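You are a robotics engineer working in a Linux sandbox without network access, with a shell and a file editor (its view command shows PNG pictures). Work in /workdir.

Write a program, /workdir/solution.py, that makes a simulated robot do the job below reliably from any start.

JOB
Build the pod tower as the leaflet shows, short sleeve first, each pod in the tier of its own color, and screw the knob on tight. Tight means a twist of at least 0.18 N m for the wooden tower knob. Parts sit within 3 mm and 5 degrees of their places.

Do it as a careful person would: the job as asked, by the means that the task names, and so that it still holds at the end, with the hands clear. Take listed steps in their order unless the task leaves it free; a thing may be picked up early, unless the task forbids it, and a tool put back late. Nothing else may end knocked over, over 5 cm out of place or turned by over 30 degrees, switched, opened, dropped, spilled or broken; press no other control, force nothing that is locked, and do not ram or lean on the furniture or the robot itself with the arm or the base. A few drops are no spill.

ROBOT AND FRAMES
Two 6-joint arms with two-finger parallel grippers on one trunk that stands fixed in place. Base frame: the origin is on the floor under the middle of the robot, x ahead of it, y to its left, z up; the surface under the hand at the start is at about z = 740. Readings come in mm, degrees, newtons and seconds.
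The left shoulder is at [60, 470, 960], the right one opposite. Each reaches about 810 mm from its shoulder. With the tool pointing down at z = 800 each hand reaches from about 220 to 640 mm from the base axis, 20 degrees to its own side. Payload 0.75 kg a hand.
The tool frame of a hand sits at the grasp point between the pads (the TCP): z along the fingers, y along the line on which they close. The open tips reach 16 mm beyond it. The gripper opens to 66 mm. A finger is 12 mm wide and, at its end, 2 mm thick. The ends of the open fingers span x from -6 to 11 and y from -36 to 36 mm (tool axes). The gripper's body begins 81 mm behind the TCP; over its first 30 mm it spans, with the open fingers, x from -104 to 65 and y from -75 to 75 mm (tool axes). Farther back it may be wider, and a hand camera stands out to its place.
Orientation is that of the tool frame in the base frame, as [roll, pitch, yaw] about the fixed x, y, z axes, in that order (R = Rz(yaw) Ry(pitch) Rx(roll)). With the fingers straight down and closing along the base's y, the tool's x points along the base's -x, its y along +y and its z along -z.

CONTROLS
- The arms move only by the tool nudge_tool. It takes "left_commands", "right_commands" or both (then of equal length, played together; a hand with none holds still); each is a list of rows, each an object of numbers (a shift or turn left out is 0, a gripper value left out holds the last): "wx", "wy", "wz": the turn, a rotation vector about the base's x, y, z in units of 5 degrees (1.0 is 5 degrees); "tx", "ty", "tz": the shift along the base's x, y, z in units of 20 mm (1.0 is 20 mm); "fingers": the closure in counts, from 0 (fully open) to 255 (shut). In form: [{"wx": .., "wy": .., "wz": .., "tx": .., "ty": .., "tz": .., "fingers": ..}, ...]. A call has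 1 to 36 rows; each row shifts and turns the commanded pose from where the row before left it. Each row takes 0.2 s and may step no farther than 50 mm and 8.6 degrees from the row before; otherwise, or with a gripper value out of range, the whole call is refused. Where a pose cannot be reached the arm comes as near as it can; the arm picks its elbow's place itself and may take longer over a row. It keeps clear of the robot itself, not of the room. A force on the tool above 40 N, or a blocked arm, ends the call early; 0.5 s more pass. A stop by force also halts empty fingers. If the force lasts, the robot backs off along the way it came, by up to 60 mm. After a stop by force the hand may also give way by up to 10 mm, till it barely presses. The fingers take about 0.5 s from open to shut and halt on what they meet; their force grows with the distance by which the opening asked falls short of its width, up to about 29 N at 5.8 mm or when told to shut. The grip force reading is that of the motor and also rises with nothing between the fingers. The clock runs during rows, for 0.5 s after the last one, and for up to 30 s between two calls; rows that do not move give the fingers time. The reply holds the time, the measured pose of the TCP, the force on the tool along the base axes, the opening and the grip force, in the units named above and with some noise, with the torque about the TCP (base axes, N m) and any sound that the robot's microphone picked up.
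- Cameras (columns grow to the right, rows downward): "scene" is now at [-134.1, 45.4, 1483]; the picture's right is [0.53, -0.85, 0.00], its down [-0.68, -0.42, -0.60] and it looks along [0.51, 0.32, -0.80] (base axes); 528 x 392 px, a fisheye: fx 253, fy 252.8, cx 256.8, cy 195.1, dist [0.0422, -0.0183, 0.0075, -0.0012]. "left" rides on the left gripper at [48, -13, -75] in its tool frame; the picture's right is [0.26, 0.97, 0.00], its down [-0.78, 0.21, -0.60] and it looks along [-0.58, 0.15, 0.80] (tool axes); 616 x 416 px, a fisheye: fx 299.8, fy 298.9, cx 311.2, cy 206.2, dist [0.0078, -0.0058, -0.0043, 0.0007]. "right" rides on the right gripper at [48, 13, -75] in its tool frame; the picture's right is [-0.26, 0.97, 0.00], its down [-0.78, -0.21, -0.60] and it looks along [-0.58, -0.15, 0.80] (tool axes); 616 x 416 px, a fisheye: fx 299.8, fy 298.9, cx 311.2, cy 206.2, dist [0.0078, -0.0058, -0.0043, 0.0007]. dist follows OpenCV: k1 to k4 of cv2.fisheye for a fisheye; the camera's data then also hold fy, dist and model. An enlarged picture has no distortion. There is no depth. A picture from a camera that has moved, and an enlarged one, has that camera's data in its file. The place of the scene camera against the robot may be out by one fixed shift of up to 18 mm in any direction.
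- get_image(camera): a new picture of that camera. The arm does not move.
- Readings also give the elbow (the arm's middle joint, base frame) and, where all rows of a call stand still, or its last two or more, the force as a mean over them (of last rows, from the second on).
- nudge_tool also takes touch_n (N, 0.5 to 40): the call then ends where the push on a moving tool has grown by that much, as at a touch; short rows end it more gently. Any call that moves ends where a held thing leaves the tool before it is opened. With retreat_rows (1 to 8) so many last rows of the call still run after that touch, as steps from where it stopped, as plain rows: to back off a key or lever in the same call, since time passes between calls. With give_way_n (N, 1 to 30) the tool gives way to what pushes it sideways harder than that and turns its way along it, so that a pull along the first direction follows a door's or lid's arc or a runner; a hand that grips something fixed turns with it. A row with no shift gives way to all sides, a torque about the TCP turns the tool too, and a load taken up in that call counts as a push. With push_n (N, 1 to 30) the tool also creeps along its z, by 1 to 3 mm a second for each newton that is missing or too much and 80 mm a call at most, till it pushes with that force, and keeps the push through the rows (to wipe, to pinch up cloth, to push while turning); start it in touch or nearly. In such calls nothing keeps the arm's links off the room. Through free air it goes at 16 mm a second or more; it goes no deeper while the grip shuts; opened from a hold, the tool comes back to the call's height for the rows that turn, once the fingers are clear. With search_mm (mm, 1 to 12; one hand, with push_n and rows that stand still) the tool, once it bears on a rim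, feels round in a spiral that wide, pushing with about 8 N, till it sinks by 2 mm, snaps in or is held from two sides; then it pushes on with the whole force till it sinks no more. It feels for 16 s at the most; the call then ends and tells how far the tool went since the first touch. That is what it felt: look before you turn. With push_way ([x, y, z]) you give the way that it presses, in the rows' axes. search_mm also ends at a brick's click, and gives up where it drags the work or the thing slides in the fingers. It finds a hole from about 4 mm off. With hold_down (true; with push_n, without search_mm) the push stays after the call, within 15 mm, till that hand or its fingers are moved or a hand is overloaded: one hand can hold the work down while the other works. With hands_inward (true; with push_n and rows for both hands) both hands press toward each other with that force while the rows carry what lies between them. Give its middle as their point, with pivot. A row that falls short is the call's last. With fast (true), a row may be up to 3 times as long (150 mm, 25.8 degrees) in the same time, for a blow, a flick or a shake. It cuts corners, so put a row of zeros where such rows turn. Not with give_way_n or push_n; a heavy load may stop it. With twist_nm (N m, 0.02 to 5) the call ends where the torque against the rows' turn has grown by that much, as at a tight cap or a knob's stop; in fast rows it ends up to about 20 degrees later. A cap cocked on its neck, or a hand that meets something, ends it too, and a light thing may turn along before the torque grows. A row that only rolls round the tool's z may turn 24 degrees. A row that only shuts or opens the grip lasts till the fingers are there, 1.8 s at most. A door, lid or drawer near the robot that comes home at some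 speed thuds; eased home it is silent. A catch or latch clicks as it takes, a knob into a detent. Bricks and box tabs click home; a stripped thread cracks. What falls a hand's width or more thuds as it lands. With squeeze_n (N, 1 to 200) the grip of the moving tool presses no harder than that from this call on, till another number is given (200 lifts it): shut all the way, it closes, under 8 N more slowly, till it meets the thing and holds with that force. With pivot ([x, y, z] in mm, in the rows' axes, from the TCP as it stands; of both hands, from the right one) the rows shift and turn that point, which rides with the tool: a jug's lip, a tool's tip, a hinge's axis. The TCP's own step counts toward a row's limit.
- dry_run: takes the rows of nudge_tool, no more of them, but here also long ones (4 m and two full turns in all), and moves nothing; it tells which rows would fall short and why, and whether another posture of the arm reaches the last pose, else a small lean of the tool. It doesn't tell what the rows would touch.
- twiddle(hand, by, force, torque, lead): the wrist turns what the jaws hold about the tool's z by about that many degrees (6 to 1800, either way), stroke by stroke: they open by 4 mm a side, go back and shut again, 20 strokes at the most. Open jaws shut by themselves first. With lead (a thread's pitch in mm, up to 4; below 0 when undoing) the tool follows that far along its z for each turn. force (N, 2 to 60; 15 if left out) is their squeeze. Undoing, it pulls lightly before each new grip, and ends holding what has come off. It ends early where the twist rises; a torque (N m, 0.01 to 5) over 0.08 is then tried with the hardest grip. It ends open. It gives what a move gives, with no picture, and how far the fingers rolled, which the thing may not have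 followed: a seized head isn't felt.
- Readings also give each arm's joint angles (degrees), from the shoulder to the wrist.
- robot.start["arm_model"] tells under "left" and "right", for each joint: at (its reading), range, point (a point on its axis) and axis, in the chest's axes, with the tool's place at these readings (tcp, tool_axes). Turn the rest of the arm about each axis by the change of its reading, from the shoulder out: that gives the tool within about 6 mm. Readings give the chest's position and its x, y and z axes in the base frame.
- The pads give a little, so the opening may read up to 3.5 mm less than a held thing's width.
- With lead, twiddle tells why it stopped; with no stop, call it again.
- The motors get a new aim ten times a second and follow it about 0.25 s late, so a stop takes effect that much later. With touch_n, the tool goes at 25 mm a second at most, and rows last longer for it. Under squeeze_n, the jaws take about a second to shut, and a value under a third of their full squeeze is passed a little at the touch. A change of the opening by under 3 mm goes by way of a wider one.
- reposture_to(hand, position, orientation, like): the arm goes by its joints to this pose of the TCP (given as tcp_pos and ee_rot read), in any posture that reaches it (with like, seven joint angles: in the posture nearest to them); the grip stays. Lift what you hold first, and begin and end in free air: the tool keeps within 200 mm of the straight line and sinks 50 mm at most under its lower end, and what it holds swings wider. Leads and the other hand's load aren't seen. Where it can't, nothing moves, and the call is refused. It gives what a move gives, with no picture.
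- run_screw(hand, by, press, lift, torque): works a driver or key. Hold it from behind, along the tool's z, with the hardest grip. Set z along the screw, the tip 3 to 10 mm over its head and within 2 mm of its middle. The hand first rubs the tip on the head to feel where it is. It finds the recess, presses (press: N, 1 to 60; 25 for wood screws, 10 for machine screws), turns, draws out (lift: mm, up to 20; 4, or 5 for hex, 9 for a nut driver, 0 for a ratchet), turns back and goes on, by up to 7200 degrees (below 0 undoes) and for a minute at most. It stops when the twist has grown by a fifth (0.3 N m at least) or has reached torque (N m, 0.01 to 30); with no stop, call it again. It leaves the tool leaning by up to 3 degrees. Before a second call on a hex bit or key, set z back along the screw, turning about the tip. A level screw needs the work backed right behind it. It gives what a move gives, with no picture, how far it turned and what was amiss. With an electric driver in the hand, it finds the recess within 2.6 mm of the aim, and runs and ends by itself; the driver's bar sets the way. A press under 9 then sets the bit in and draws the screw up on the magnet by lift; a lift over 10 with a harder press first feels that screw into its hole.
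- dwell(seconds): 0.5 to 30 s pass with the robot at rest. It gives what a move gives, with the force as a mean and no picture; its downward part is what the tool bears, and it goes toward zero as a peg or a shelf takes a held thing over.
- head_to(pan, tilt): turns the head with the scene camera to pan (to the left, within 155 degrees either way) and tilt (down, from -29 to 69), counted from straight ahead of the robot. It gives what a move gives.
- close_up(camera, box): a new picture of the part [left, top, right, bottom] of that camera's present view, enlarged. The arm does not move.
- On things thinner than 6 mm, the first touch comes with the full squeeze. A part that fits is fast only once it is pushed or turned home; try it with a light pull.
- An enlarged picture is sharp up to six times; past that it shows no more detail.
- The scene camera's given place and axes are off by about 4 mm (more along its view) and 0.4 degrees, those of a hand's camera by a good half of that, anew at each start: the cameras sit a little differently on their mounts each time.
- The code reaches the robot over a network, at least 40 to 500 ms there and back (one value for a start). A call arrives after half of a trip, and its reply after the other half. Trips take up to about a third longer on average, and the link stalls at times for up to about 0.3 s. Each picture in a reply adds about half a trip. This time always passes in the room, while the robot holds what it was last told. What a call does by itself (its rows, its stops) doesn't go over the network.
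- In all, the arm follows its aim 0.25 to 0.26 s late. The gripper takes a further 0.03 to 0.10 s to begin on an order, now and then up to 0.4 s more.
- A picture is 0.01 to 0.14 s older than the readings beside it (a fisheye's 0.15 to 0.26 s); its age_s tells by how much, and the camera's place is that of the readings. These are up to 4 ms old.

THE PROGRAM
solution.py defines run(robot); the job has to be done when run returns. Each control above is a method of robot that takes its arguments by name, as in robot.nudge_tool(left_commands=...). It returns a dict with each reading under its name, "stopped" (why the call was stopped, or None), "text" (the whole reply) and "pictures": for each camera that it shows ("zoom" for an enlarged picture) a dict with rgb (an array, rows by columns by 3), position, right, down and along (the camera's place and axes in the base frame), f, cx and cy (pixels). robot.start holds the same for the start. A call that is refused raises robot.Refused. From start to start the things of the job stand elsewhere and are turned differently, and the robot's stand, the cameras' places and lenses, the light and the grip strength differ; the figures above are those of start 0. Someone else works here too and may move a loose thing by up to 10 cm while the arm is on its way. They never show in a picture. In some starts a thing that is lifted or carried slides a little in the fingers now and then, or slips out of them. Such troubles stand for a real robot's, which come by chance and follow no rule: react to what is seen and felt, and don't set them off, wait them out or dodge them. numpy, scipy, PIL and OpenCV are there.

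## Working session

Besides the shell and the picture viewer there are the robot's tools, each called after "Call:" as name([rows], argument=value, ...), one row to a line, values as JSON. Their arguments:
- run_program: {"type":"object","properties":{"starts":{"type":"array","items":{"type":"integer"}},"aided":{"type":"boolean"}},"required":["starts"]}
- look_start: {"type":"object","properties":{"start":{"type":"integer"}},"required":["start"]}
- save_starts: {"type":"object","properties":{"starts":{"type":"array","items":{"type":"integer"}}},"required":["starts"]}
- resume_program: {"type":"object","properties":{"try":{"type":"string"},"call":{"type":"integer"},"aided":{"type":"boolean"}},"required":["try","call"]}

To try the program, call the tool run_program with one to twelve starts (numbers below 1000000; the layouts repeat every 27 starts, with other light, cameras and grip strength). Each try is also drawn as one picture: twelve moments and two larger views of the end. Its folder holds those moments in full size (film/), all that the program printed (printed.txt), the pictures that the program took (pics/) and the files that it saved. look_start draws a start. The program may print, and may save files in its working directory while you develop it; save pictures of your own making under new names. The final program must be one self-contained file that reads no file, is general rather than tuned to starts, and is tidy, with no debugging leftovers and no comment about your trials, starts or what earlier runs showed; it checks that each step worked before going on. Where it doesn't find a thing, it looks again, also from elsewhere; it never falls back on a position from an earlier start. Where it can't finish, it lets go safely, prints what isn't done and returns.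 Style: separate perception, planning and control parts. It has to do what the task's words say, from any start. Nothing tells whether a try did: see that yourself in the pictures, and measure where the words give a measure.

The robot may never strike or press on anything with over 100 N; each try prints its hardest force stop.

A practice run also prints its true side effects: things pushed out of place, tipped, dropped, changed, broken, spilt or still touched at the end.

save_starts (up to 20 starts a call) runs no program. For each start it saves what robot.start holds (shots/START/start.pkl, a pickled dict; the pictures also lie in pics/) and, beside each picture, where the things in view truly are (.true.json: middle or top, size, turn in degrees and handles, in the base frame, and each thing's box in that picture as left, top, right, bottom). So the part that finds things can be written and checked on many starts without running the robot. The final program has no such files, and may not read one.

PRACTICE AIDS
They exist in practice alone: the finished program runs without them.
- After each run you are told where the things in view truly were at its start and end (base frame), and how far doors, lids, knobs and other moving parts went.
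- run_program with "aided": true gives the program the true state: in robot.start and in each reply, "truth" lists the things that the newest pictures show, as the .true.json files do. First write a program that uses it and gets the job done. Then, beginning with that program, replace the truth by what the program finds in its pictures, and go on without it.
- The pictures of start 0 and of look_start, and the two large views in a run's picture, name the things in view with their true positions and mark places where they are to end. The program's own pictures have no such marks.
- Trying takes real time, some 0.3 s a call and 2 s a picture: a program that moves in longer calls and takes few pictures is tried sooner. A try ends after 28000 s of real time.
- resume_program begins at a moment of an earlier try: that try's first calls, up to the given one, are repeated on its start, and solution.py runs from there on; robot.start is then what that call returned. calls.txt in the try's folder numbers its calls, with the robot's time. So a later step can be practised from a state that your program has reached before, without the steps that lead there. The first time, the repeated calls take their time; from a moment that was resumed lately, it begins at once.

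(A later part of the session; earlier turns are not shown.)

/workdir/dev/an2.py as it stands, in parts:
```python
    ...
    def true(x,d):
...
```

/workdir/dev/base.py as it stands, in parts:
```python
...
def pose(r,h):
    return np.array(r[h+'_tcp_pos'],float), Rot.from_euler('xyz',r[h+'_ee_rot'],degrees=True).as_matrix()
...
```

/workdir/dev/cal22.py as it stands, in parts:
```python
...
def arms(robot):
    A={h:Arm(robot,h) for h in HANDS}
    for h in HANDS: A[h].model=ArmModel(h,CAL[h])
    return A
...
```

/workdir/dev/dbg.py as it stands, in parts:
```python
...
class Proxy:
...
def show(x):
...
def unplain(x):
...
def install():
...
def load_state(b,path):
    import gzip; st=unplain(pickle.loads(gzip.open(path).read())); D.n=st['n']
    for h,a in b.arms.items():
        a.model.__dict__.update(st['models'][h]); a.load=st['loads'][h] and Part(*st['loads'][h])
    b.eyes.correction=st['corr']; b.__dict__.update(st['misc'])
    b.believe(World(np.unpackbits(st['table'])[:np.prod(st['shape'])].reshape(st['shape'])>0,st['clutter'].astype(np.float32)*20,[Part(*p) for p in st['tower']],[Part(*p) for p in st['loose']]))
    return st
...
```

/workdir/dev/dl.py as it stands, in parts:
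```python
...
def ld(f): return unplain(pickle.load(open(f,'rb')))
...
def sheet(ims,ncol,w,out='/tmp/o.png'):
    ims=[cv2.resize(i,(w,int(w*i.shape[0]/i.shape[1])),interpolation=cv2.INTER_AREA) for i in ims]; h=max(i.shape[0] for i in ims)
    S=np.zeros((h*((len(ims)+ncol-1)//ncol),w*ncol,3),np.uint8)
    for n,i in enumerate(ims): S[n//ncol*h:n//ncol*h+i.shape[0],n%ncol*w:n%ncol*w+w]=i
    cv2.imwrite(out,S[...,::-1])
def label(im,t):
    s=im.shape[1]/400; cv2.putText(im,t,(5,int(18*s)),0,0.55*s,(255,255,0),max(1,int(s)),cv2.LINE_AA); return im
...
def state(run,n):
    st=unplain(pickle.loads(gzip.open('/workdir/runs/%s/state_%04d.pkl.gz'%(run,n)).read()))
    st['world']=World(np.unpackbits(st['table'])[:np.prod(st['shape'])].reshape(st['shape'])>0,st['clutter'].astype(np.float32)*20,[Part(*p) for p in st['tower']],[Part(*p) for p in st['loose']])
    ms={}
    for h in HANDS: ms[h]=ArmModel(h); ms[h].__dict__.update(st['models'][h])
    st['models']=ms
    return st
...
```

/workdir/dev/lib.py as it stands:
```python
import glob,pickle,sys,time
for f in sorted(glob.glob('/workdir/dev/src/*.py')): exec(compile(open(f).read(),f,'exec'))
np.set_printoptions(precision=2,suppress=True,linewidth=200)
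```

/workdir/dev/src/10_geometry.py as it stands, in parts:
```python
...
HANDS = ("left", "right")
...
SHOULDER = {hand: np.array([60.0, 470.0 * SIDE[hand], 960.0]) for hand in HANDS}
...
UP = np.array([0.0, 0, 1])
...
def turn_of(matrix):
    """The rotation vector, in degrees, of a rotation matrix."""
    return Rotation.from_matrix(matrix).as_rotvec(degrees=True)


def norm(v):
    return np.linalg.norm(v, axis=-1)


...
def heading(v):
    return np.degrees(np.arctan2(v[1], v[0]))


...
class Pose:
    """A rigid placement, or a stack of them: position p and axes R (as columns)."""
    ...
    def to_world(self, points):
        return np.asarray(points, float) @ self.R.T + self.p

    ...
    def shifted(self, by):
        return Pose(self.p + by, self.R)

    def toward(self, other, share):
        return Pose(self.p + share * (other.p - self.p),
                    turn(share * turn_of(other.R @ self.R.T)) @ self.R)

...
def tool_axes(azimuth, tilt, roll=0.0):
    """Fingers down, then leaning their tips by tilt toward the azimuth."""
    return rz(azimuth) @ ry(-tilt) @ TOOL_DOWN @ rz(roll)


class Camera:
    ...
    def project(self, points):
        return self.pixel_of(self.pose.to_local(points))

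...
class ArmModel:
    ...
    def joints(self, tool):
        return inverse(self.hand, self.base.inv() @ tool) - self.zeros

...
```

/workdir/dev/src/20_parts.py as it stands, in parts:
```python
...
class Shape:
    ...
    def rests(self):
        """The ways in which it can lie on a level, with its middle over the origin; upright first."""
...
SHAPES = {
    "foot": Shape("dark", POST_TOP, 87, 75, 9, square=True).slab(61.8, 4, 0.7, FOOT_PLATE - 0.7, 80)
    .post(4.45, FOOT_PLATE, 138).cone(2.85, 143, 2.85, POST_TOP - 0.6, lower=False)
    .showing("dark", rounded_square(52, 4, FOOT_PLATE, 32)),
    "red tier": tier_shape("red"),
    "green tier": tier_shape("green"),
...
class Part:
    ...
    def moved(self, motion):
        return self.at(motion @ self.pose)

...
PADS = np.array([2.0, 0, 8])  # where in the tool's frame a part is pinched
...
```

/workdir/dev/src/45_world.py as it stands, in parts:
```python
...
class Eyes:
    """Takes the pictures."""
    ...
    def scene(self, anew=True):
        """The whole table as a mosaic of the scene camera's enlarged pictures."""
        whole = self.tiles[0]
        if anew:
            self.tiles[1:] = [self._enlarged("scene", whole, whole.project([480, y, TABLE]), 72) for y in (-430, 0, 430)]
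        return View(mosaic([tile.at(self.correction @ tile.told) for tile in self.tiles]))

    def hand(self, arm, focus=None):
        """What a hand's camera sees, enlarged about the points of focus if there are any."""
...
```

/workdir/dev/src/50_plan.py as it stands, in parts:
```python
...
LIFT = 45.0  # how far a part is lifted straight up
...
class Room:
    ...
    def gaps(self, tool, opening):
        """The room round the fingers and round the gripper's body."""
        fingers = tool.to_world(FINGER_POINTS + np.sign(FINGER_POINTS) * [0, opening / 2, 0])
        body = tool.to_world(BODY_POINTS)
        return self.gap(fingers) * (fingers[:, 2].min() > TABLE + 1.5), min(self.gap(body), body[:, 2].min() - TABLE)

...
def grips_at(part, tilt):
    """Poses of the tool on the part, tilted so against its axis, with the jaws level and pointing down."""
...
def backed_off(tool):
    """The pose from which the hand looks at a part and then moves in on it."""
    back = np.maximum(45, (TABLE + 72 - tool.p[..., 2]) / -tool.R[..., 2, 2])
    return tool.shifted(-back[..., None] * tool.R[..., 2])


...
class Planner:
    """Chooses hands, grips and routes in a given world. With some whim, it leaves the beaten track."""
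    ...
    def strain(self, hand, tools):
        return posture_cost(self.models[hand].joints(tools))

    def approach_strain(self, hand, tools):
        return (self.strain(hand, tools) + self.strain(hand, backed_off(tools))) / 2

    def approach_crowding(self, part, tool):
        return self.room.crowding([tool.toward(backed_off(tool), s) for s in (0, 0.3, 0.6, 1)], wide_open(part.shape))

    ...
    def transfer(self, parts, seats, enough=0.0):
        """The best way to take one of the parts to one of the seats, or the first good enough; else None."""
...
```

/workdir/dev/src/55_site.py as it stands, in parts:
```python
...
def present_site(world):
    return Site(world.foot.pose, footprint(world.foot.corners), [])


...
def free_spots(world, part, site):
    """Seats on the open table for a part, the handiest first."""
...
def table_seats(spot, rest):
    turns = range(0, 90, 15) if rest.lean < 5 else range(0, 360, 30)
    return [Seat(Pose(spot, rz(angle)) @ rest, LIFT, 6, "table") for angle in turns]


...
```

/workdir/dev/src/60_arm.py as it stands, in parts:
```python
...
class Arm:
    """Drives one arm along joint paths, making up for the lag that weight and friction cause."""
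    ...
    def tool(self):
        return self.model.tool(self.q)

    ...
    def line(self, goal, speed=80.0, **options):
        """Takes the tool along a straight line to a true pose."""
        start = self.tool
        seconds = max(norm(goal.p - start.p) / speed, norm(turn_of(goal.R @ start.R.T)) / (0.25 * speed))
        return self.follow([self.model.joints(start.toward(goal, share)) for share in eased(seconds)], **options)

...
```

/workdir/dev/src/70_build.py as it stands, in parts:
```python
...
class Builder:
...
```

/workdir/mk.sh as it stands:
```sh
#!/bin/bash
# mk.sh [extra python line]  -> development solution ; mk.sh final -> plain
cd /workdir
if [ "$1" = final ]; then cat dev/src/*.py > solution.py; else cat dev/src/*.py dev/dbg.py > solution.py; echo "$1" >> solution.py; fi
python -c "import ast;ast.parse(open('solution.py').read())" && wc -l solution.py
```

View /tmp/o.png

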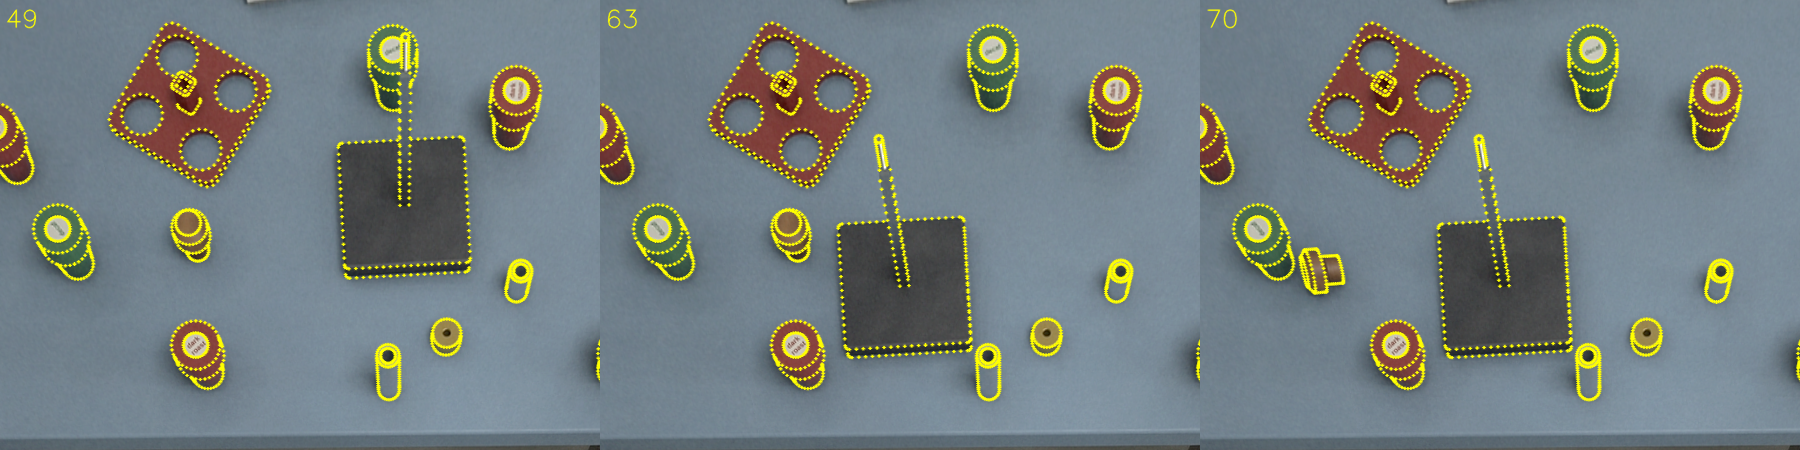

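```bash
cd /workdir && cat > /tmp/a.py <<'E'
exec(open('/workdir/dev/dl.py').read())
ims=[]
for f in ('025_start4/tower_0083','025_start4/tower_0113','025_start4/tower_0131','025_start4/tower_0284'):
    a,r,t=ld('runs/%s.pkl'%f)
    views,w,b=a
    for v in views[:2]:
        c=v.camera.project(r.to_world(w.tip-[0,0,22])); s=v.camera.focal[0]/norm(w.tip-v.camera.pose.p)
        im=cv2.getRectSubPix(np.clip((v.camera.rgb/255.)**0.6*255,0,255).astype(np.uint8),(int(56*s),int(56*s)),tuple(c.tolist()))
        ims.append(label(cv2.resize(im,(450,450),interpolation=cv2.INTER_CUBIC),f[-4:]+' %.1f px/mm'%s))
sheet(ims,4,450)
M=pickle.load(open('runs/025_start4/moves.pkl','rb'))
st=state('025_start4',100); m=st['models']['left']
for mv in M:
    if 114<=mv[0]<=121 or 132<=mv[0]<=139 or 156<=mv[0]<=160:
        n,h,q0,path,aim,slack,q,contact,load,rest,r,F,T=mv
        print(n,len(path),m.tool(q0).p,m.tool(path[-1]).p,m.tool(q).p,turn_of(m.tool(q).R@m.tool(path[-1]).R.T),F,T)
E
python /tmp/a.py
```

```text
Traceback (most recent call last):
  File "/tmp/a.py", line 7, in <module>
    c=v.camera.project(r.to_world(w.tip-[0,0,22])); s=v.camera.focal[0]/norm(w.tip-v.camera.pose.p)
                       ^^^^^^^^^^
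AttributeError: 'tuple' object has no attribute 'to_world'
```

View /tmp/o.png

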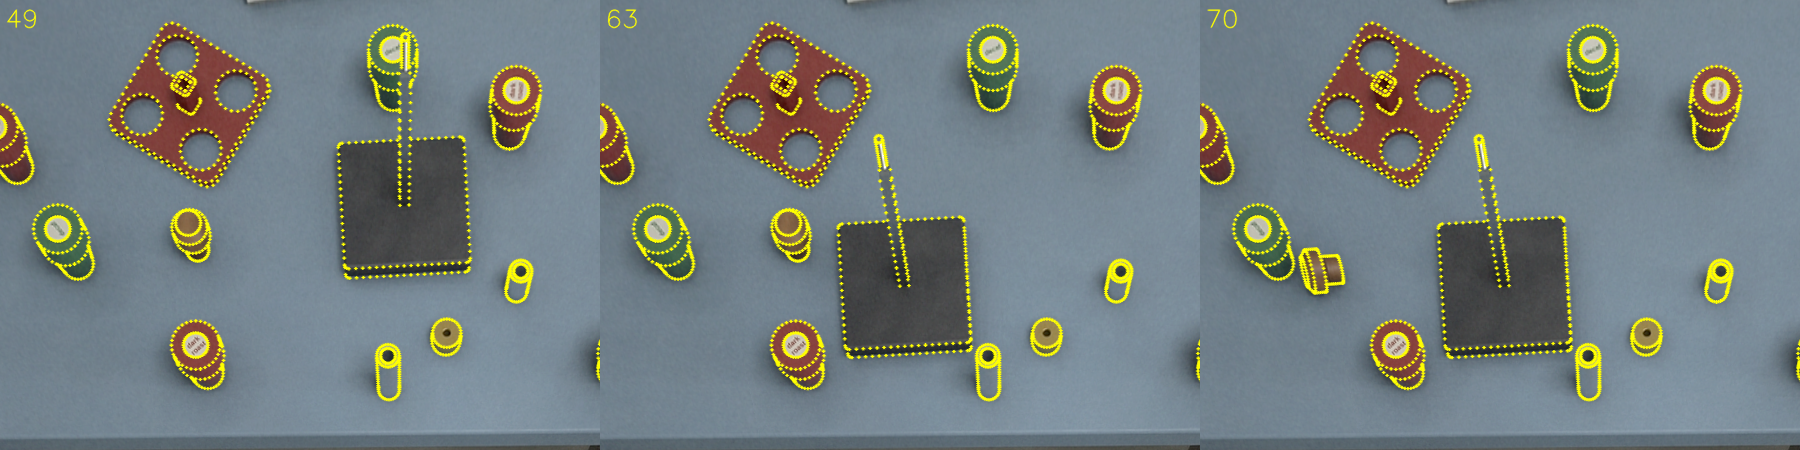

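```bash
cd /workdir && sed -i 's/r.to_world(w.tip/r[0].to_world(w.tip/' /tmp/a.py && python /tmp/a.py
```

```text
114 2 [407.8  94.2 954.2] [409.6  95.4 945.4] [409.1  96.3 943.4] [-0.   0.1 -0.1] [-2.3, 2.4, -1.8] [-0.02, -0.07, 0.01]
115 1 [409.1  96.3 943.4] [409.6  95.6 940.7] [409.7  95.8 939.2] [0.1 0.1 0.3] [-0.9, 0.4, -0.4] [-0.04, -0.06, 0.01]
116 1 [409.7  95.8 939.2] [409.7  95.5 937.5] [409.2  95.7 938.4] [ 0.1  0.2 -0.2] [-0.1, -0.8, -0.2] [0.07, 0.07, -0.03]
117 1 [409.2  95.7 938.4] [409.7  95.5 937.4] [409.6  95.7 937.9] [0.  0.1 0. ] [-0.9, -1.2, 0.2] [0.08, 0.04, -0.03]
118 8 [409.6  95.7 937.9] [409.6  95.7 925.4] [410.9  94.6 926.8] [-0.2 -0.   0.1] [0.3, -0.1, 0.0] [0.07, 0.03, -0.03]
120 13 [410.9  94.6 926.8] [409.5  95.6 854.5] [408.   94.2 890.8] [-1.   0.2  0.6] [0.2, -1.0, -2.2] [-0.05, -0.08, 0.0]
121 11 [408.   94.2 890.8] [408.   94.2 951.4] [409.5  92.9 958.1] [-0.5 -0.4 -0.2] [0.5, 0.1, -2.1] [-0.08, -0.04, 0.03]
132 7 [407.6  95.3 952.9] [409.3  95.1 942.6] [408.8  95.2 941.2] [ 0.4 -0.   0.1] [2.6, -4.0, 0.0] [0.08, 0.05, -0.04]
133 1 [408.8  95.2 941.2] [409.2  94.9 938.3] [409.6  95.2 940.4] [-0.3 -0.1 -0.1] [1.2, -0.5, 1.2] [0.09, 0.06, -0.03]
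134 1 [409.6  95.2 940.4] [409.3  95.1 937.4] [409.6  95.4 937.8] [-0.1 -0.1  0.2] [-0.2, 0.1, 0.0] [0.06, 0.04, 0.03]
135 1 [409.6  95.4 937.8] [409.3  95.1 934.8] [409.4  95.3 935. ] [ 0.1 -0.   0.1] [0.6, 0.2, 0.1] [0.06, 0.01, -0.04]
136 8 [409.4  95.3 935. ] [409.4  95.3 922.6] [410.2  94.9 923.1] [-0.1 -0.1  0.2] [0.0, -0.3, -0.4] [0.06, 0.02, -0.04]
138 12 [410.2  94.9 923.1] [409.4  95.  851.6] [409.   93.8 904.4] [-2.  -0.5  0.4] [-3.4, 2.3, 4.4] [-0.03, 0.07, -0.01]
139 9 [409.   93.8 904.4] [409.   93.8 948.6] [409.   94.9 943.3] [ 0.6  0.3 -0. ] [-1.1, 0.0, -1.7] [-0.07, -0.09, 0.02]
156 1 [408.4  96.3 938.7] [408.8  96.7 938.5] [408.3  96.4 938.5] [-0.1  0.1  0. ] [0.7, -0.6, 0.1] [0.01, 0.03, -0.01]
157 1 [408.3  96.4 938.5] [408.8  96.7 938.4] [408.8  96.6 937.8] [-0.  -0.2 -0. ] [0.4, -1.0, 0.5] [0.01, 0.07, -0.01]
158 7 [408.8  96.6 937.8] [408.8  96.6 927.5] [409.8  98.6 928.4] [ 0.5 -0.1  0.4] [1.0, -0.2, 0.3] [0.07, 0.04, -0.01]
160 13 [409.8  98.6 928.4] [408.7  96.9 849.8] [407.6  96.5 850.7] [ 0.7 -0.   0.1] [-0.2, -1.2, 0.0] [0.03, 0.04, -0.07]
```

View /tmp/o.png

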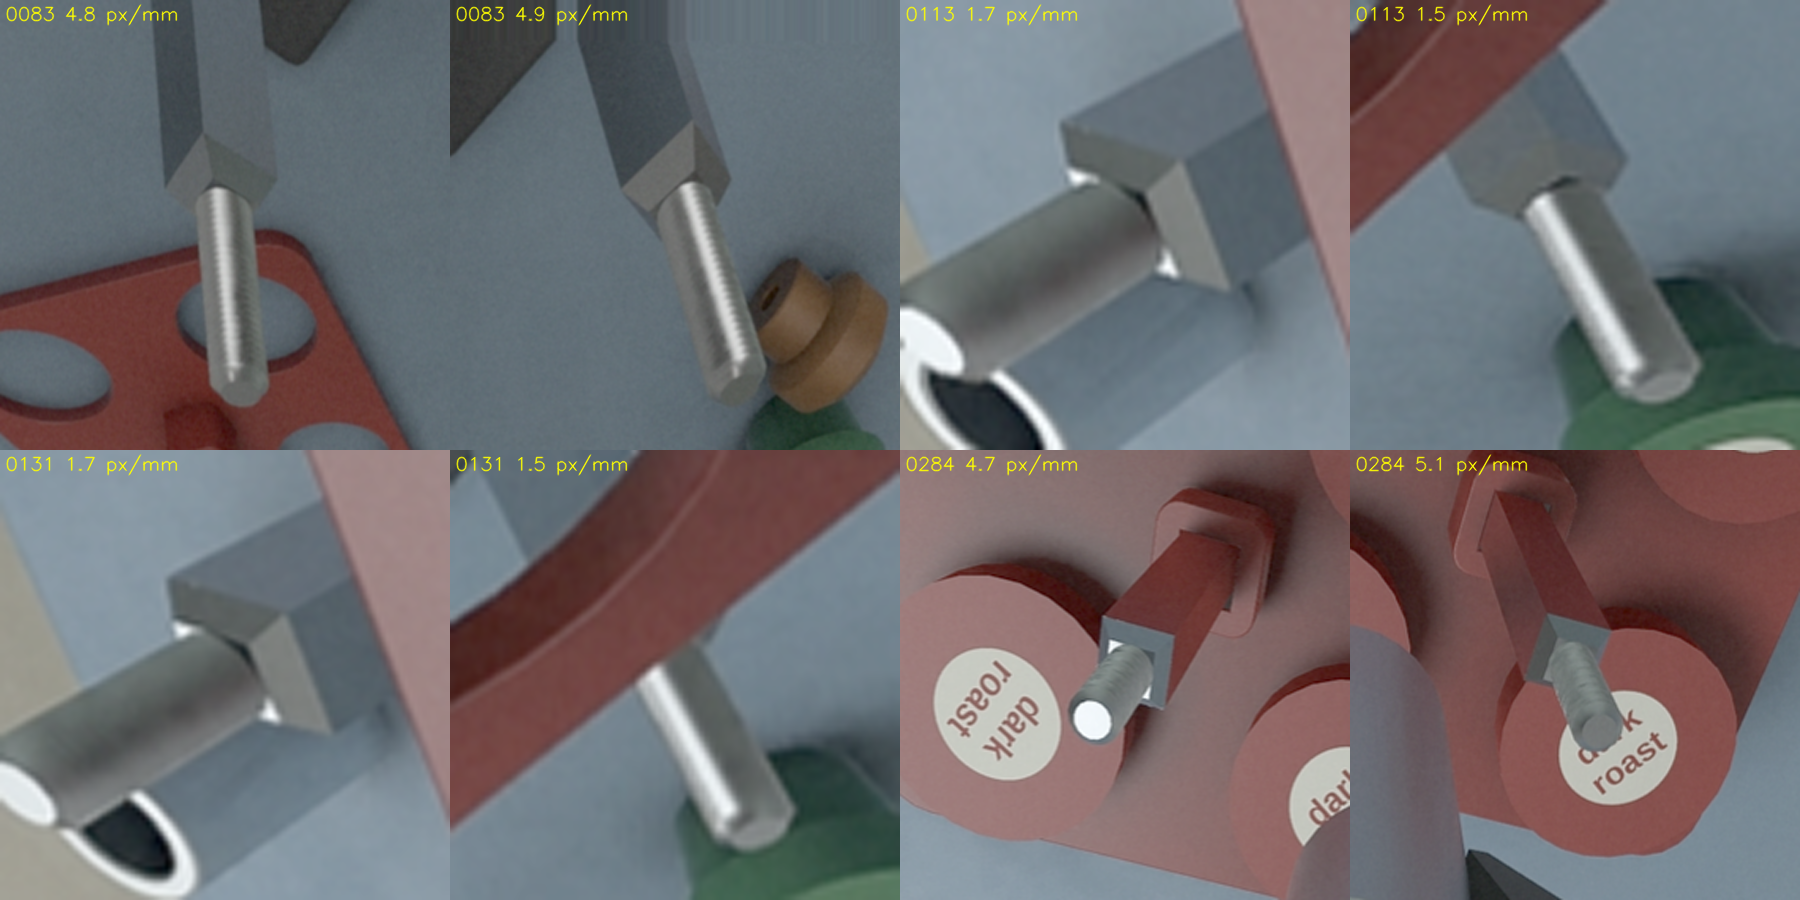

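```bash
cd /workdir && grep -B12 -A3 "passed its limit" runs/025_start5/log.txt | cut -c1-170; cat > /tmp/exp.py <<'E'
def run(robot):
    install(); robot=Proxy(robot)
    b=Builder.__new__(Builder); b.arms={h:Arm(robot,h) for h in HANDS}; b.eyes=Eyes(robot); b.setbacks=0
    load_state(b,'/workdir/runs/025_start4/state_0100.pkl.gz')
    arm=b.arms['left']; arm.load=unplain(pickle.load(open('/workdir/runs/025_start4/load_0119.pkl','rb')))[1][0]
    t0=arm.tool; goal=Pose([409.5,95.6,854.5],t0.R)
    for k in range(1,15):
        ok=arm.line(t0.toward(goal,k/14),45,contact=True)
        print(k,ok,arm.tool.p,'tier',arm.load.moved(arm.tool).pose.p,arm.reply['left_ft_force'],arm.reply['left_ft_torque'],arm.opening)
    for rep,(dx,dy) in enumerate([(0,0),(2,0),(-2,0),(0,2),(0,-2),(3,3),(-3,-3)]):
        arm.line(t0,45,contact=True); arm.line(t0.shifted([dx,dy,-3]),25,contact=True)
        ok=arm.line(goal.shifted([dx,dy,0]),45,contact=True,touch_n=12)
        print('rep',dx,dy,ok,arm.reply['stopped'],arm.tool.p,'tier',arm.load.moved(arm.tool).pose.p,arm.reply['left_ft_force'],arm.reply['t'])
    b.eyes.hand(arm)
E
./mk.sh "$(cat /tmp/exp.py)"
```

```text
 159   404   seating  => 0.76 moved [ 0.  -0.1 -0. ] yaw -0.0 err [-3.5  0.5 -0. ] 
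 159   404 survey  => tower 2 loose 13 missing [] | foot err [-3.5  0.7 -0. ] yaw 0.3 skews [] 
 159   404 pick T(red tier@[542.3 215.9 740. ] tilt40 cost1.5 Pl(left post [414.5  55.6 782. ] rel10))
 162   414   sight_part red tier@[542.3 215.9 740. ] => 0.82 moved [0.4 0.1 0.4] err [-3.3  0.9  0.4] yaw -0.4 
 165   419   settle  => True miss [ 0.2 -0.9 -0.9] 
 166   421   fingers  => 18.4 
 167   423 place Pl(left post [414.5  55.6 782. ] rel10)
 171   432   sight_load  => 0.73 moved [-0.  -0.2 -0.1] turned [ 0.1 -0.1 -0.1] err [-3.1  0.7  1. ] yaw 0.6 
 171   432   sight_tower  => 0.72 tip moved [ 1.3 -1.8 -1.7] yaw 0.2 err [-2.2 -1.1 -1.7] yaw 0.6 lean 0.6/0 
 178   441   glide  => True miss [-0.2 -0.4 -4.2] 
 179   442   lower  => True miss [ 1.1 -0.9  3.6] F [0.2, -0.7, 0.5] 
 180   442   sight_load  => 0.69 moved [0.5 0.1 0.3] turned [-0.1 -0.1 -0. ] err [-2.9  0.6  0.4] yaw 0.5 lean 0.7/1 
 181   446     STOP stopped in row 10 (left hand): the force on the tool passed its limit at 48 N (the readings are from after the stop); the commanded pose is now the me
 181   446   lower  => False miss [ 0.8 -1.  84. ] F [-2.5, 2.2, 3.4] 
 181   446   SETBACK could not slide the red tier down the post
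 186   454 survey  => tower 2 loose 12 missing [] | foot err [-3.3  0.5 -0. ] yaw -0.5 skews [] 
2242 solution.py
```

Call:
resume_program(try="025_start4", call=119, aided=true)

```text
start 4: the program ran to its end; ended at 339 s after 38 calls; force stops 0; side effects: tower tier0 is still touched; picture: runs/026_start4/film.png
truly, at the start (base frame, mm): pod tower foot middle [490.0, -8.0, 824.0], turned -88.0 degrees; short spacer sleeve middle [411.0, -118.0, 754.0], turned 171.0 degrees; red tower tier middle [598.0, 205.0, 752.0], turned 148.0 degrees; dark roast pod middle [539.0, 378.0, 762.0], turned 178.0 degrees; dark roast pod middle [416.0, -284.0, 762.0], turned 88.0 degrees; dark roast pod middle [568.0, -114.0, 762.0], turned -5.0 degrees; dark roast pod middle [332.0, 191.0, 762.0], turned -48.0 degrees; long spacer sleeve middle [315.0, 10.0, 767.0], turned -33.0 degrees; green tower tier middle [547.0, -307.0, 752.0], turned -157.0 degrees; decaf pod middle [330.0, -215.0, 762.0], turned -117.0 degrees; decaf pod middle [443.0, 319.0, 762.0], turned 39.0 degrees; decaf pod middle [608.0, 2.0, 762.0], turned -65.0 degrees; decaf pod middle [397.0, -351.0, 762.0], turned 11.0 degrees; brass ferrule middle [363.0, -48.0, 746.0], turned -102.0 degrees; wooden tower knob middle [455.0, 199.0, 757.0], turned 30.0 degrees; whole shallot middle [372.0, -501.0, 755.0], turned -20.0 degrees
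truly, at the end (base frame, mm): pod tower foot middle [412.0, 92.0, 824.0], turned -87.0 degrees; short spacer sleeve middle [413.0, 92.0, 768.0], turned 95.0 degrees; red tower tier middle [412.0, 92.0, 832.0], turned 93.0 degrees; dark roast pod middle [539.0, 378.0, 762.0], turned 178.0 degrees; dark roast pod middle [416.0, -284.0, 762.0], turned 88.0 degrees; dark roast pod middle [568.0, -114.0, 762.0], turned -5.0 degrees; dark roast pod middle [332.0, 191.0, 762.0], turned -48.0 degrees; long spacer sleeve middle [315.0, 10.0, 767.0], turned -33.0 degrees; green tower tier middle [547.0, -307.0, 752.0], turned -157.0 degrees; decaf pod middle [330.0, -215.0, 762.0], turned -117.0 degrees; decaf pod middle [443.0, 319.0, 762.0], turned 39.0 degrees; decaf pod middle [608.0, 2.0, 762.0], turned -65.0 degrees; decaf pod middle [397.0, -351.0, 762.0], turned 11.0 degrees; brass ferrule middle [363.0, -48.0, 746.0], turned -102.0 degrees; wooden tower knob middle [424.0, 270.0, 755.0], turned 23.0 degrees; whole shallot middle [372.0, -501.0, 755.0], turned -20.0 degrees
1 True [409.3  96.7 913.6] tier [408.6  96.6 887.2] [-0.1, -0.4, 0.4] [0.1, 0.04, -0.04] 18.5
2 True [410.1  95.  913.5] tier [409.5  94.6 887.2] [0.5, -0.9, -0.5] [0.03, 0.07, 0.0] 18.5
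3 True [408.8  96.  904.1] tier [408.1  95.7 877.8] [0.3, -1.1, 0.5] [0.05, 0.05, -0.01] 18.5
4 True [409.   95.8 902.9] tier [408.4  95.4 876.6] [-0.9, 0.6, -2.0] [0.03, -0.01, 0.01] 18.5
5 True [408.7  95.8 893.1] tier [408.1  95.5 866.7] [0.2, 0.0, 0.1] [-0.02, 0.02, -0.02] 18.5
6 True [409.1  95.  892. ] tier [408.5  94.6 865.6] [0.4, 0.2, -0.4] [0.09, 0.06, 0.0] 18.5
7 True [408.2  95.7 883.4] tier [407.4  95.4 857.1] [-0.3, -1.4, -0.1] [-0.1, -0.05, -0.02] 18.5
8 True [409.   94.8 883. ] tier [408.5  94.4 856.6] [-4.1, 2.8, 0.3] [0.04, 0.02, -0.01] 18.5
9 True [408.7  95.7 873.1] tier [408.   95.5 846.8] [0.3, -1.7, 0.6] [0.04, 0.06, -0.02] 18.5
10 True [408.8  96.  871. ] tier [408.1  95.6 844.7] [1.8, -1.6, -0.8] [0.05, 0.02, -0.04] 18.5
11 True [408.2  95.9 862.3] tier [407.5  95.5 835.9] [1.5, -2.7, 0.5] [-0.12, -0.12, 0.0] 18.5
12 True [408.3  96.  862.1] tier [407.7  95.6 835.8] [0.1, 0.4, -1.3] [0.06, 0.04, -0.03] 18.5
13 True [408.2  95.9 853.1] tier [407.5  95.4 826.7] [0.6, -1.8, 1.2] [0.04, -0.02, -0.04] 18.5
14 True [408.1  96.  850.4] tier [407.6  95.6 824. ] [2.9, -3.1, -0.5] [-0.02, 0.05, -0.02] 18.5
rep 0 0 True None [408.   95.9 847.1] tier [407.3  95.6 820.7] [1.0, -1.6, 0.9] 285.9
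rep 2 0 True None [408.8  95.6 846.5] tier [408.   95.4 820.1] [-0.4, -0.6, 0.4] 294.4
rep -2 0 True None [408.   95.9 848.3] tier [407.4  95.6 822. ] [2.0, -1.2, 1.9] 302.7
rep 0 2 True None [407.9  96.2 848.2] tier [407.4  95.8 821.8] [1.8, -2.8, 1.9] 311.1
rep 0 -2 True None [408.   95.9 846.8] tier [407.3  95.8 820.4] [0.0, -0.2, 1.0] 320.6
rep 3 3 True None [408.   96.1 848.6] tier [407.3  95.7 822.2] [0.6, -2.4, 1.0] 329.0
rep -3 -3 True None [407.9  95.9 847.4] tier [407.4  95.6 821. ] [1.5, -1.0, 1.3] 338.4
```

```bash
cd /workdir && cat > /tmp/a.py <<'E'
exec(open('/workdir/dev/dl.py').read())
for k in ('red pod','knob','ferrule','short sleeve'): print(k,[(round(r.lean,1),r.p.round(1)) for r in SHAPES[k].rests()])
for run,n,kind in (('025_start6',286,'red pod'),('025_start4',439,'green pod')):
    st=state(run,n); w=st['world']; pl=Planner(w,st['models'])
    part=[p for p in w.loose if p.kind==kind][0]
    print(run,show(part),part.pose.lean,'top toward',heading(part.pose.R[:,2]),[show(p) for p in w.loose])
    for hand in HANDS:
        for tilt in range(-170,181,10):
            tools=grips_at(part,tilt)
            if len(tools.p):
                b=pl.approach_strain(hand,tools)+0.3*pl.strain(hand,tools.shifted(LIFT*UP))
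                for i in np.argsort(b)[:1]:
                    if np.isfinite(b[i]): print(hand,tilt,'tool tilt %.0f'%(180-tools[i].lean),'b %.1f'%b[i],'crowd',pl.approach_crowding(part,tools[i]),pl.models[hand].joints(tools[i]), pl.room.gaps(tools[i],64))
    for spot in itertools.islice(free_spots(w,part,present_site(w)),6):
        t=time.time(); p=pl.transfer([part],table_seats(spot,Pose()),1.0); print(spot,p and show(p),'%.1f'%(time.time()-t))
E
python /tmp/a.py; python - <<'E'
import glob,json,numpy as np
far=[]
for f in sorted(glob.glob('/workdir/shots/*/pics/*scene.true.json'))+sorted(glob.glob('/workdir/shots/*/*scene*.true.json')):
    d=json.load(open(f)); d=d if isinstance(d,list) else list(d.values())[0]
    for t in d:
        c=np.array(t['centre']); far.append((round(min(np.hypot(c[0]-60,abs(c[1])-470),9e9)),t['name'],c[:2].tolist(),f.split('/')[3]))
far.sort(reverse=True); print(len(far)); 
for x in far[:25]: print(x)
E
```

```text
red pod [(np.float64(0.0), array([0., 0., 0.])), (np.float64(75.2), array([-21.3,   0. ,  14.9])), (np.float64(90.0), array([-22. ,   0. ,  22.8])), (np.float64(180.0), array([-0.,  0., 44.]))]
knob [(np.float64(0.0), array([0., 0., 0.])), (np.float64(71.6), array([-16.1,   0. ,  10.4])), (np.float64(180.0), array([-0.,  0., 34.])), (np.float64(90.0), array([-17.,   0.,  17.]))]
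ferrule [(np.float64(0.0), array([0., 0., 0.])), (np.float64(90.0), array([-6.,  0., 14.]))]
short sleeve [(np.float64(0.0), array([0., 0., 0.])), (np.float64(90.0), array([-14. ,   0. ,  10.5]))]
025_start6 red pod@[689.5 -80.5 740. ] 0.0011164206151734893 top toward -151.7807197986172 ['green tier@[ 683.2 -195.5  740. ]', 'red pod@[689.5 -80.5 740. ]', 'green pod@[467.6 -53.4 740. ]', 'green pod@[ 487.5 -295.4  740. ]', 'green pod@[618.2 352.7 740. ]', 'ferrule@[373.2 -78.7 740. ]', 'long sleeve@[559.7 286.5 740. ]', 'green pod@[420.3 339.7 740. ]', 'knob@[525.4 363.9 740. ]']
[ 440. -140.  740.] None 0.0
[560. 440. 740.] None 0.0
[460. 420. 740.] None 0.1
[500. 460. 740.] None 0.1
[ 480. -180.  740.] None 0.0
[560. 500. 740.] None 0.0
025_start4 green pod@[ 404.  -209.1  784. ] 179.99986302053918 top toward 48.71586397274598 ['ferrule@[359.4 -45.6 740. ]', 'green pod@[ 404.  -209.1  784. ]', 'knob@[423.3 257.4 750.4]']
right -170 tool tilt 10 b 0.0 crowd 0.0 [  34.6   39.1   92.3    5.4   57.7 -150.9] (np.float64(9.5), np.float64(47.27390788739409))
right -160 tool tilt 20 b 0.0 crowd 0.0 [  30.6   42.7   86.9   14.3   66.1 -144.1] (np.float64(9.5), np.float64(48.18070117032716))
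right -150 tool tilt 30 b 0.0 crowd 0.004774253122434093 [  27.9   48.2   79.2   19.2   77.1 -147.5] (np.float64(8.492250387876622), np.float64(48.98659333027006))
right -140 tool tilt 40 b 0.0 crowd 0.004774253122434093 [  23.    50.3   79.7   30.3   79.3 -142.7] (np.float64(8.492250387876622), np.float64(32.4874148763497))
right -130 tool tilt 50 b 0.1 crowd 0.5477517909996755 [  18.1   51.    84.8   43.2   77.9 -141.7] (np.float64(8.492250387876622), np.float64(14.368624755167616))
right -120 tool tilt 60 b 0.2 crowd inf [  13.8   51.2   93.    58.2   75.1 -145.7] (np.float64(8.492250387876622), np.float64(-4.095595330779474))
right 120 tool tilt 60 b 0.2 crowd inf [13.5 51.8 92.6 58.1 75.2 34. ] (np.float64(8.492250387876622), np.float64(-39.262901990823025))
right 130 tool tilt 50 b 0.1 crowd inf [17.9 51.6 84.3 43.  77.9 38.1] (np.float64(8.492250387876622), np.float64(-13.129462289849243))
right 140 tool tilt 40 b 0.1 crowd 0.6102094799589641 [22.7 50.9 79.  30.1 79.5 37.2] (np.float64(8.492250387876622), np.float64(13.494066155577912))
right 150 tool tilt 30 b 0.0 crowd 0.004774253122434093 [27.6 48.8 78.3 19.1 77.4 32.4] (np.float64(8.492250387876622), np.float64(39.798734294985024))
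right 160 tool tilt 20 b 0.0 crowd 0.04209837010266133 [36.1 47.1 78.1  0.9 75.3  3.8] (np.float64(7.492249362280449), np.float64(49.60780443469683))
right 170 tool tilt 10 b 0.0 crowd 0.04209837010266133 [36.6 40.7 89.2  0.  60.7  4.4] (np.float64(7.492249362280449), np.float64(50.96354995772384))
right 180 tool tilt 0 b 0.0 crowd 0.004774253122434093 [  37.4   34.9  100.3   -1.3   45.4 -129. ] (np.float64(8.492250387876622), np.float64(47.76104827524517))
[ 320. -120.  740.] None 0.1
[ 380. -140.  740.] None 0.1
[ 340. -180.  740.] None 0.1
[ 400. -200.  740.] None 0.1
[ 440. -140.  740.] None 0.1
[ 360. -240.  740.] None 0.1Traceback (most recent call last):
  File "<stdin>", line 5, in <module>
TypeError: 'float' object is not iterable
```

```bash
cd /workdir && ls shots | tr '\n' ' '; ls shots/1 shots/1/pics; python - <<'E'
import glob,json,numpy as np
f=sorted(glob.glob('/workdir/shots/1/**/*scene*.true.json',recursive=True))[0]; d=json.load(open(f)); print(str(d)[:600])
E
cat > /tmp/a.py <<'E'
exec(open('/workdir/dev/dl.py').read())
st=state('025_start6',286); w=st['world']; pl=Planner(w,st['models'])
part=[p for p in w.loose if p.kind=='red pod'][0]
m=pl.models['right']; print(m.zeros)
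az=heading(part.pose.p-SHOULDER['right'])
for tilt in (45,50,55,60,65,70):
  for da in (0,15):
    R=tool_axes(az+da,tilt); t=Pose(part.pose.p+[0,0,38.5]-R@PADS,R)
    print(tilt,da,m.joints(t),m.joints(backed_off(t)),m.joints(t.shifted(45*UP)),pl.room.gaps(t,64))
print(open('start0/pics/000_scene.json').read()[:300])
import pickle
s=pickle.load(open('shots/1/start.pkl','rb'))
for j in s['arm_model']['right']['joints'] if 'joints' in s['arm_model']['right'] else s['arm_model']['right']: print(j)
E
python /tmp/a.py
```

```text
0 1 10 11 12 13 14 15 16 17 18 19 2 20 21 22 23 24 25 26 27 28 29 3 30 31 32 33 34 35 36 37 38 39 4 5 6 7 8 9 shots/1:
pics
start.pkl

shots/1/pics:
000_left.json
000_left.png
000_left.true.json
000_right.json
000_right.png
000_right.true.json
000_scene.json
000_scene.png
000_scene.true.json
{'time_s': 0.0, 'things': [{'name': 'pod tower foot', 'centre': [494.0, -200.0, 824.0], 'size': [125.0, 125.0, 169.0], 'yaw': 83.0, 'tilt': 0, 'foot_top_z': [740.0, 909.0], 'box': [309, 225, 344, 272]}, {'name': 'short spacer sleeve', 'centre': [442.0, -30.0, 754.0], 'size': [21.0, 21.0, 28.0], 'yaw': -104.0, 'tilt': 0, 'foot_top_z': [740.0, 768.0], 'box': [279, 260, 285, 270]}, {'name': 'red tower tier', 'centre': [581.0, -30.0, 752.0], 'size': [122.0, 122.0, 24.0], 'yaw': 108.0, 'tilt': 0, 'foot_top_z': [740.0, 764.0], 'box': [268, 225, 300, 253]}, {'name': 'dark roast pod', 'centre': [492.0
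[ 0.2 -0.2  0.3 -0.6  1.   0. ]
45 0 [31.8 71.2 32.9  0.5 29.6  0.3] [31.8 57.3 54.8  0.5 21.6  0.3] [31.7 66.4 33.8  0.5 33.5  0.3] (np.float64(7.492249362280449), np.float64(44.658438187532845))
45 15 [ 28.2  74.6  25.9  22.2  36.7 -30.6] [ 27.1  59.3  50.7  29.4  28.4 -39.6] [ 28.1  69.7  27.1  20.6  40.1 -28.5] (np.float64(8.492250387876622), np.float64(44.10641791564683))
50 0 [31.8 67.9 42.3  0.4 18.5  0.4] [31.8 55.5 61.8  0.3 11.4  0.5] [31.8 62.8 43.6  0.4 22.3  0.3] (np.float64(7.492249362280449), np.float64(35.82055855665786))
50 15 [ 27.8  70.3  37.3  33.2  26.4 -41.8] [ 26.6  57.5  57.8  45.1  21.1 -55.3] [ 27.8  65.2  38.8  29.9  29.5 -38. ] (np.float64(8.492250387876622), np.float64(35.12993617003815))
55 0 [31.8 66.3 48.5  0.   8.8  0.7] [31.8 54.3 68.  -1.7  1.5  2.5] [31.8 61.  50.3  0.2 12.4  0.6] (np.float64(7.492249362280449), np.float64(27.06204726945239))
55 15 [ 27.4  68.5  44.   50.4  19.7 -59.1] [ 26.1  56.1  64.   70.7  16.9 -81.2] [ 27.4  63.1  46.   44.2  22.1 -52.4] (np.float64(8.492250387876622), np.float64(26.141048227147962))
60 0 [31.8 65.8 52.9 -6.6 -0.   7.4] [  31.8   52.7   74.6 -178.5    6.7  179.3] [31.8 60.1 55.2 -0.8  3.4  1.6] (np.float64(8.492250387876622), np.float64(17.786819305610173))
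60 15 [ 27.1  67.8  48.6  75.6  16.5 -84.2] [  25.3   54.6   70.7  102.    17.8 -112.9] [ 27.1  62.1  51.1  66.1  17.6 -74.2] (np.float64(8.492250387876622), np.float64(17.208164951860113))
65 0 [  31.8   66.    56.  -178.3    6.4  179.1] [  31.8   51.5   81.2 -178.9   17.1  179.7] [  31.8   60.1   58.7 -177.5    3.1  178.3] (np.float64(8.492250387876622), np.float64(9.528785494007419))
65 15 [  26.8   68.    51.8  102.    17.3 -110.5] [  24.5   53.4   77.1  124.4   23.3 -135.9] [  26.8   62.    54.7   92.8   16.9 -100.8] (np.float64(8.492250387876622), np.float64(8.39927097972236))
70 0 [  31.8   66.9   57.9 -178.7   14.1  179.5] [  31.8   50.3   88.5 -179.    28.1  179.8] [  31.8   60.7   61.2 -178.6   11.2  179.4] (np.float64(8.492250387876622), np.float64(2.0))
70 15 [  26.6   68.8   53.7  121.4   21.  -129.7] [  23.3   52.1   84.1  137.2   31.8 -149.7] [  26.6   62.5   57.2  115.    19.7 -122.9] (np.float64(8.492250387876622), np.float64(0.0))
{"position": [-134.1, 45.4, 1483.0], "right": [0.5298, -0.8481, 0.0], "down": [-0.676, -0.4223, -0.6039], "along": [0.5122, 0.3199, -0.7971], "f": 253.0, "cx": 256.8, "cy": 195.1, "fy": 252.8, "dist": [0.0422, -0.0183, 0.0075, -0.0012], "model": "fisheye", "age_s": 0.182}
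at
range
point
axis
slides
tcp
tool_axes
```

```bash
cd /workdir && python - <<'E'
import glob,json,numpy as np,pickle
s=pickle.load(open('shots/1/start.pkl','rb')); print(s['arm_model']['right']['range'])
far={}
for n in range(40):
    for f in glob.glob('/workdir/shots/%d/pics/*.true.json'%n):
        for t in json.load(open(f))['things']:
            c=np.array(t['centre']); far[(n,t['name'],tuple(c[:2]))]=round(np.hypot(c[0]-60,abs(c[1])-470))
L=sorted(far.items(),key=lambda x:-x[1]); print(len(L))
for k,v in L[:40]: print(v,k[0],k[1],[int(x) for x in k[2]])
print(np.percentile([v for k,v in L],[50,75,90,95,99]))
xs=np.array([k[2] for k,v in L]); print(xs.min(0),xs.max(0))
E
grep -n "reach" runs/02[2-5]*/log.txt | head
```

```text
[[-175.0, 175.0], [-104.0, 70.0], [0.0, 0.0], [2.0, 178.0], [-175.0, 175.0], [-105.0, 126.0], [-175.0, 175.0]]
623
848 22 leaflet [768, 4]
807 3 leaflet [745, 43]
780 18 leaflet [790, 196]
744 6 dark roast pod [692, -77]
744 33 dark roast pod [692, -78]
734 24 short spacer sleeve [657, 43]
724 2 decaf pod [625, 18]
724 29 decaf pod [625, 18]
721 4 decaf pod [608, 2]
721 31 decaf pod [608, 2]
709 14 wooden tower knob [606, -18]
704 16 dark roast pod [611, 32]
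704 25 green tower tier [601, -20]
693 17 dark roast pod [644, 97]
690 6 pod tower foot [603, 44]
690 33 pod tower foot [603, 44]
689 19 pod tower foot [566, -2]
684 5 pod tower foot [571, -15]
684 6 green tower tier [685, -192]
684 32 pod tower foot [571, -15]
684 33 green tower tier [685, -192]
682 1 red tower tier [581, -30]
682 28 red tower tier [581, -30]
671 18 decaf pod [623, 105]
668 7 wooden tower knob [579, 49]
668 20 green tower tier [601, -78]
668 33 red tower tier [680, 221]
668 34 wooden tower knob [579, 49]
667 6 red tower tier [679, 221]
663 13 brass ferrule [597, 81]
662 15 wooden tower knob [566, 43]
661 13 green tower tier [580, -62]
659 24 green tower tier [644, -164]
656 2 wooden tower knob [596, -92]
656 29 wooden tower knob [596, -92]
655 0 pod tower foot [607, 110]
655 11 pod tower foot [583, 76]
655 27 pod tower foot [607, 110]
655 38 pod tower foot [583, 76]
653 18 green tower tier [624, -141]
[485.  564.  630.8 660.8 724. ]
[ 264. -651.] [790. 495.]
runs/025_start3/log.txt:14:  83   274   NOTE left hand out of reach, approached as far as the arm can row 24 (row 24: the arm would meet the robot's body; short by 8.0 mm and 1.0 degrees)
```

```bash
cd /workdir && grep -l "left the tool" runs/*/log.txt runs/*/printed.txt 2>/dev/null; sed -n '/^ 107 /,/^ 121 /p' runs/025_start6/log.txt | cut -c1-200; sed -n 108,118p runs/025_start6/calls.txt; for s in 1 2 3 4 5 6; do echo == $s; grep -E "sight_load" runs/025_start$s/log.txt | awk '{print}' | python -c "
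import sys,re,numpy as np
for l in sys.stdin:
    m=re.search(r'moved \[(.*?)\] turned \[(.*?)\]',l); a,b=[np.array(x.split(),float) for x in m.groups()]
    if np.linalg.norm(a)>2 or np.linalg.norm(b)>3: print(l[:150].rstrip())
"; grep -E "no longer" runs/025_start$s/log.txt; done
```

```text
runs/025_start4/log.txt
runs/025_start6/log.txt
 107   247 survey  => tower 1 loose 14 missing [] | foot err [-2.9 -2.9  0. ] yaw -0.6 skews [] 
 107   247 choose_site  => Site([457.1 142.1 740. ] None []) 
 107   247 pick T(knob@[ 391.  -157.5  740. ] tilt40 cost1.5 Pl(left table [520. 360. 740.] rel0))
 110   258   sight_part knob@[ 391.  -157.5  740. ] => 0.89 moved [ 0.5 -1.6 -0.4] err [-1.5 -5.1 -0.4] 
 114   263   settle  => True miss [ 0.4 -0.1 -0.2] 
 115   264   fingers  => 32.5 
 116   266 place Pl(left table [520. 360. 740.] rel0)
 117   274   STOP stopped in row 36 (left hand): the held thing left the tool; the commanded pose is now the measured one
 117   274   NOTE heard thud
 117   274   SETBACK the knob slipped out of the fingers
 121   279 survey  => tower 1 loose 14 missing [] | foot err [-2.8 -2.8  0. ] yaw -0.5 skews [] 
108 252.1 s nudge_tool
109 258.1 s nudge_tool
110 258.1 s get_image
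111 260.6 s nudge_tool
112 261.8 s nudge_tool
113 262.6 s nudge_tool
114 263.4 s nudge_tool
115 264.3 s nudge_tool
116 266.4 s nudge_tool
117 274.4 s nudge_tool
118 279.2 s nudge_tool
== 1
 430   775   sight_load  => 0.96 moved [-0.1 -0.2  0.3] turned [ 0.  -3.2 -0. ] err [-1.   1.4 -1.1] lean 4.2/3
== 2
 111   289   sight_load  => 0.86 moved [-0.1 -0.8 -2.1] turned [-0.1  1.6  0. ] err [ 1.5 -0.7  0.4] lean 1.4/0
== 3
 130   352   sight_load  => 0.89 moved [0.1 0.2 0.1] turned [ 0.3 -3.1 -0.3] err [ 0.3  2.7 -0. ] lean 2.7/2
 482  1063   sight_load  => 0.94 moved [ 0.5  0.3 -2.3] turned [0.  0.5 0. ] err [-1.3  1.3  0.6] lean 0.7/0
== 4
 131   292   sight_load  => 0.79 moved [ 0.2  0.2 -3.2] turned [0.7 3.1 0.3] err [-4.5  2.9  0.5] yaw 0.6 lean 2.9/3
 149   320   sight_load  => 0.78 moved [1.1 0.3 4.7] turned [-0.5  2.5 -0.2] err [-4.1  2.9  1.2] yaw 0.2 lean 2.3/2
 337   637   sight_load  => 0.75 moved [1.5 0.  2.7] turned [ 0.1 -0.5 -0.3] err [-5.3  2.7 -0.2] yaw 0.4
  66   176   SETBACK the knob is no longer where it was
 193   394   SETBACK the red pod is no longer where it was
== 5
 108   300   sight_load  => 0.93 moved [-1.9  0.3 -0.6] turned [-0.1 -1.   0. ] err [-2.2  1.5 -0.1] lean 1.3/1
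 190   468   sight_load  => 0.76 moved [-1.4 -0.2 -1.8] turned [ 1.7  2.5 -1.2] err [-3.   1.1  0.4] yaw 0.3 lean 3.2/3
 239   574   sight_load  => 0.90 moved [ 1.8  1.  -2.5] turned [-0.2 -0.3  0.1] err [-3.9  1.4  0.3] lean 1.1/2
 449   996   sight_load  => 0.87 moved [-3.   0.4 -6.5] turned [ 0.1 -1.8 -0.1] err [-4.2  1.3  1. ] lean 1.8/2
  95   270   SETBACK the short sleeve is no longer where it was
== 6
 170   369   sight_load  => 0.77 moved [ 3.7 -0.3  4.8] turned [-0.1 -1.   0.1] err [-2.5 -2.2  0.7] yaw 0.4 lean 0.5/1
 199   418   sight_load  => 0.87 moved [1.1 0.5 2.9] turned [-0.6 -0.2  0. ] err [-2.6 -2.5  0.9] yaw 0.3 lean 0.9/1
 245   503   sight_load  => 0.87 moved [-1.5  0.1  1.4] turned [ 0.2 -0.4 -0.2] err [-1.9 -2.6 -0.2] lean 0.7/0
 272   547   sight_load  => 0.88 moved [ 1.1 -0.4 -2.5] turned [ 0.3 -0.1 -0.3] err [-2.2 -3.3  0.3] lean 0.6/1
  49   132   SETBACK the green pod is no longer where it was
```

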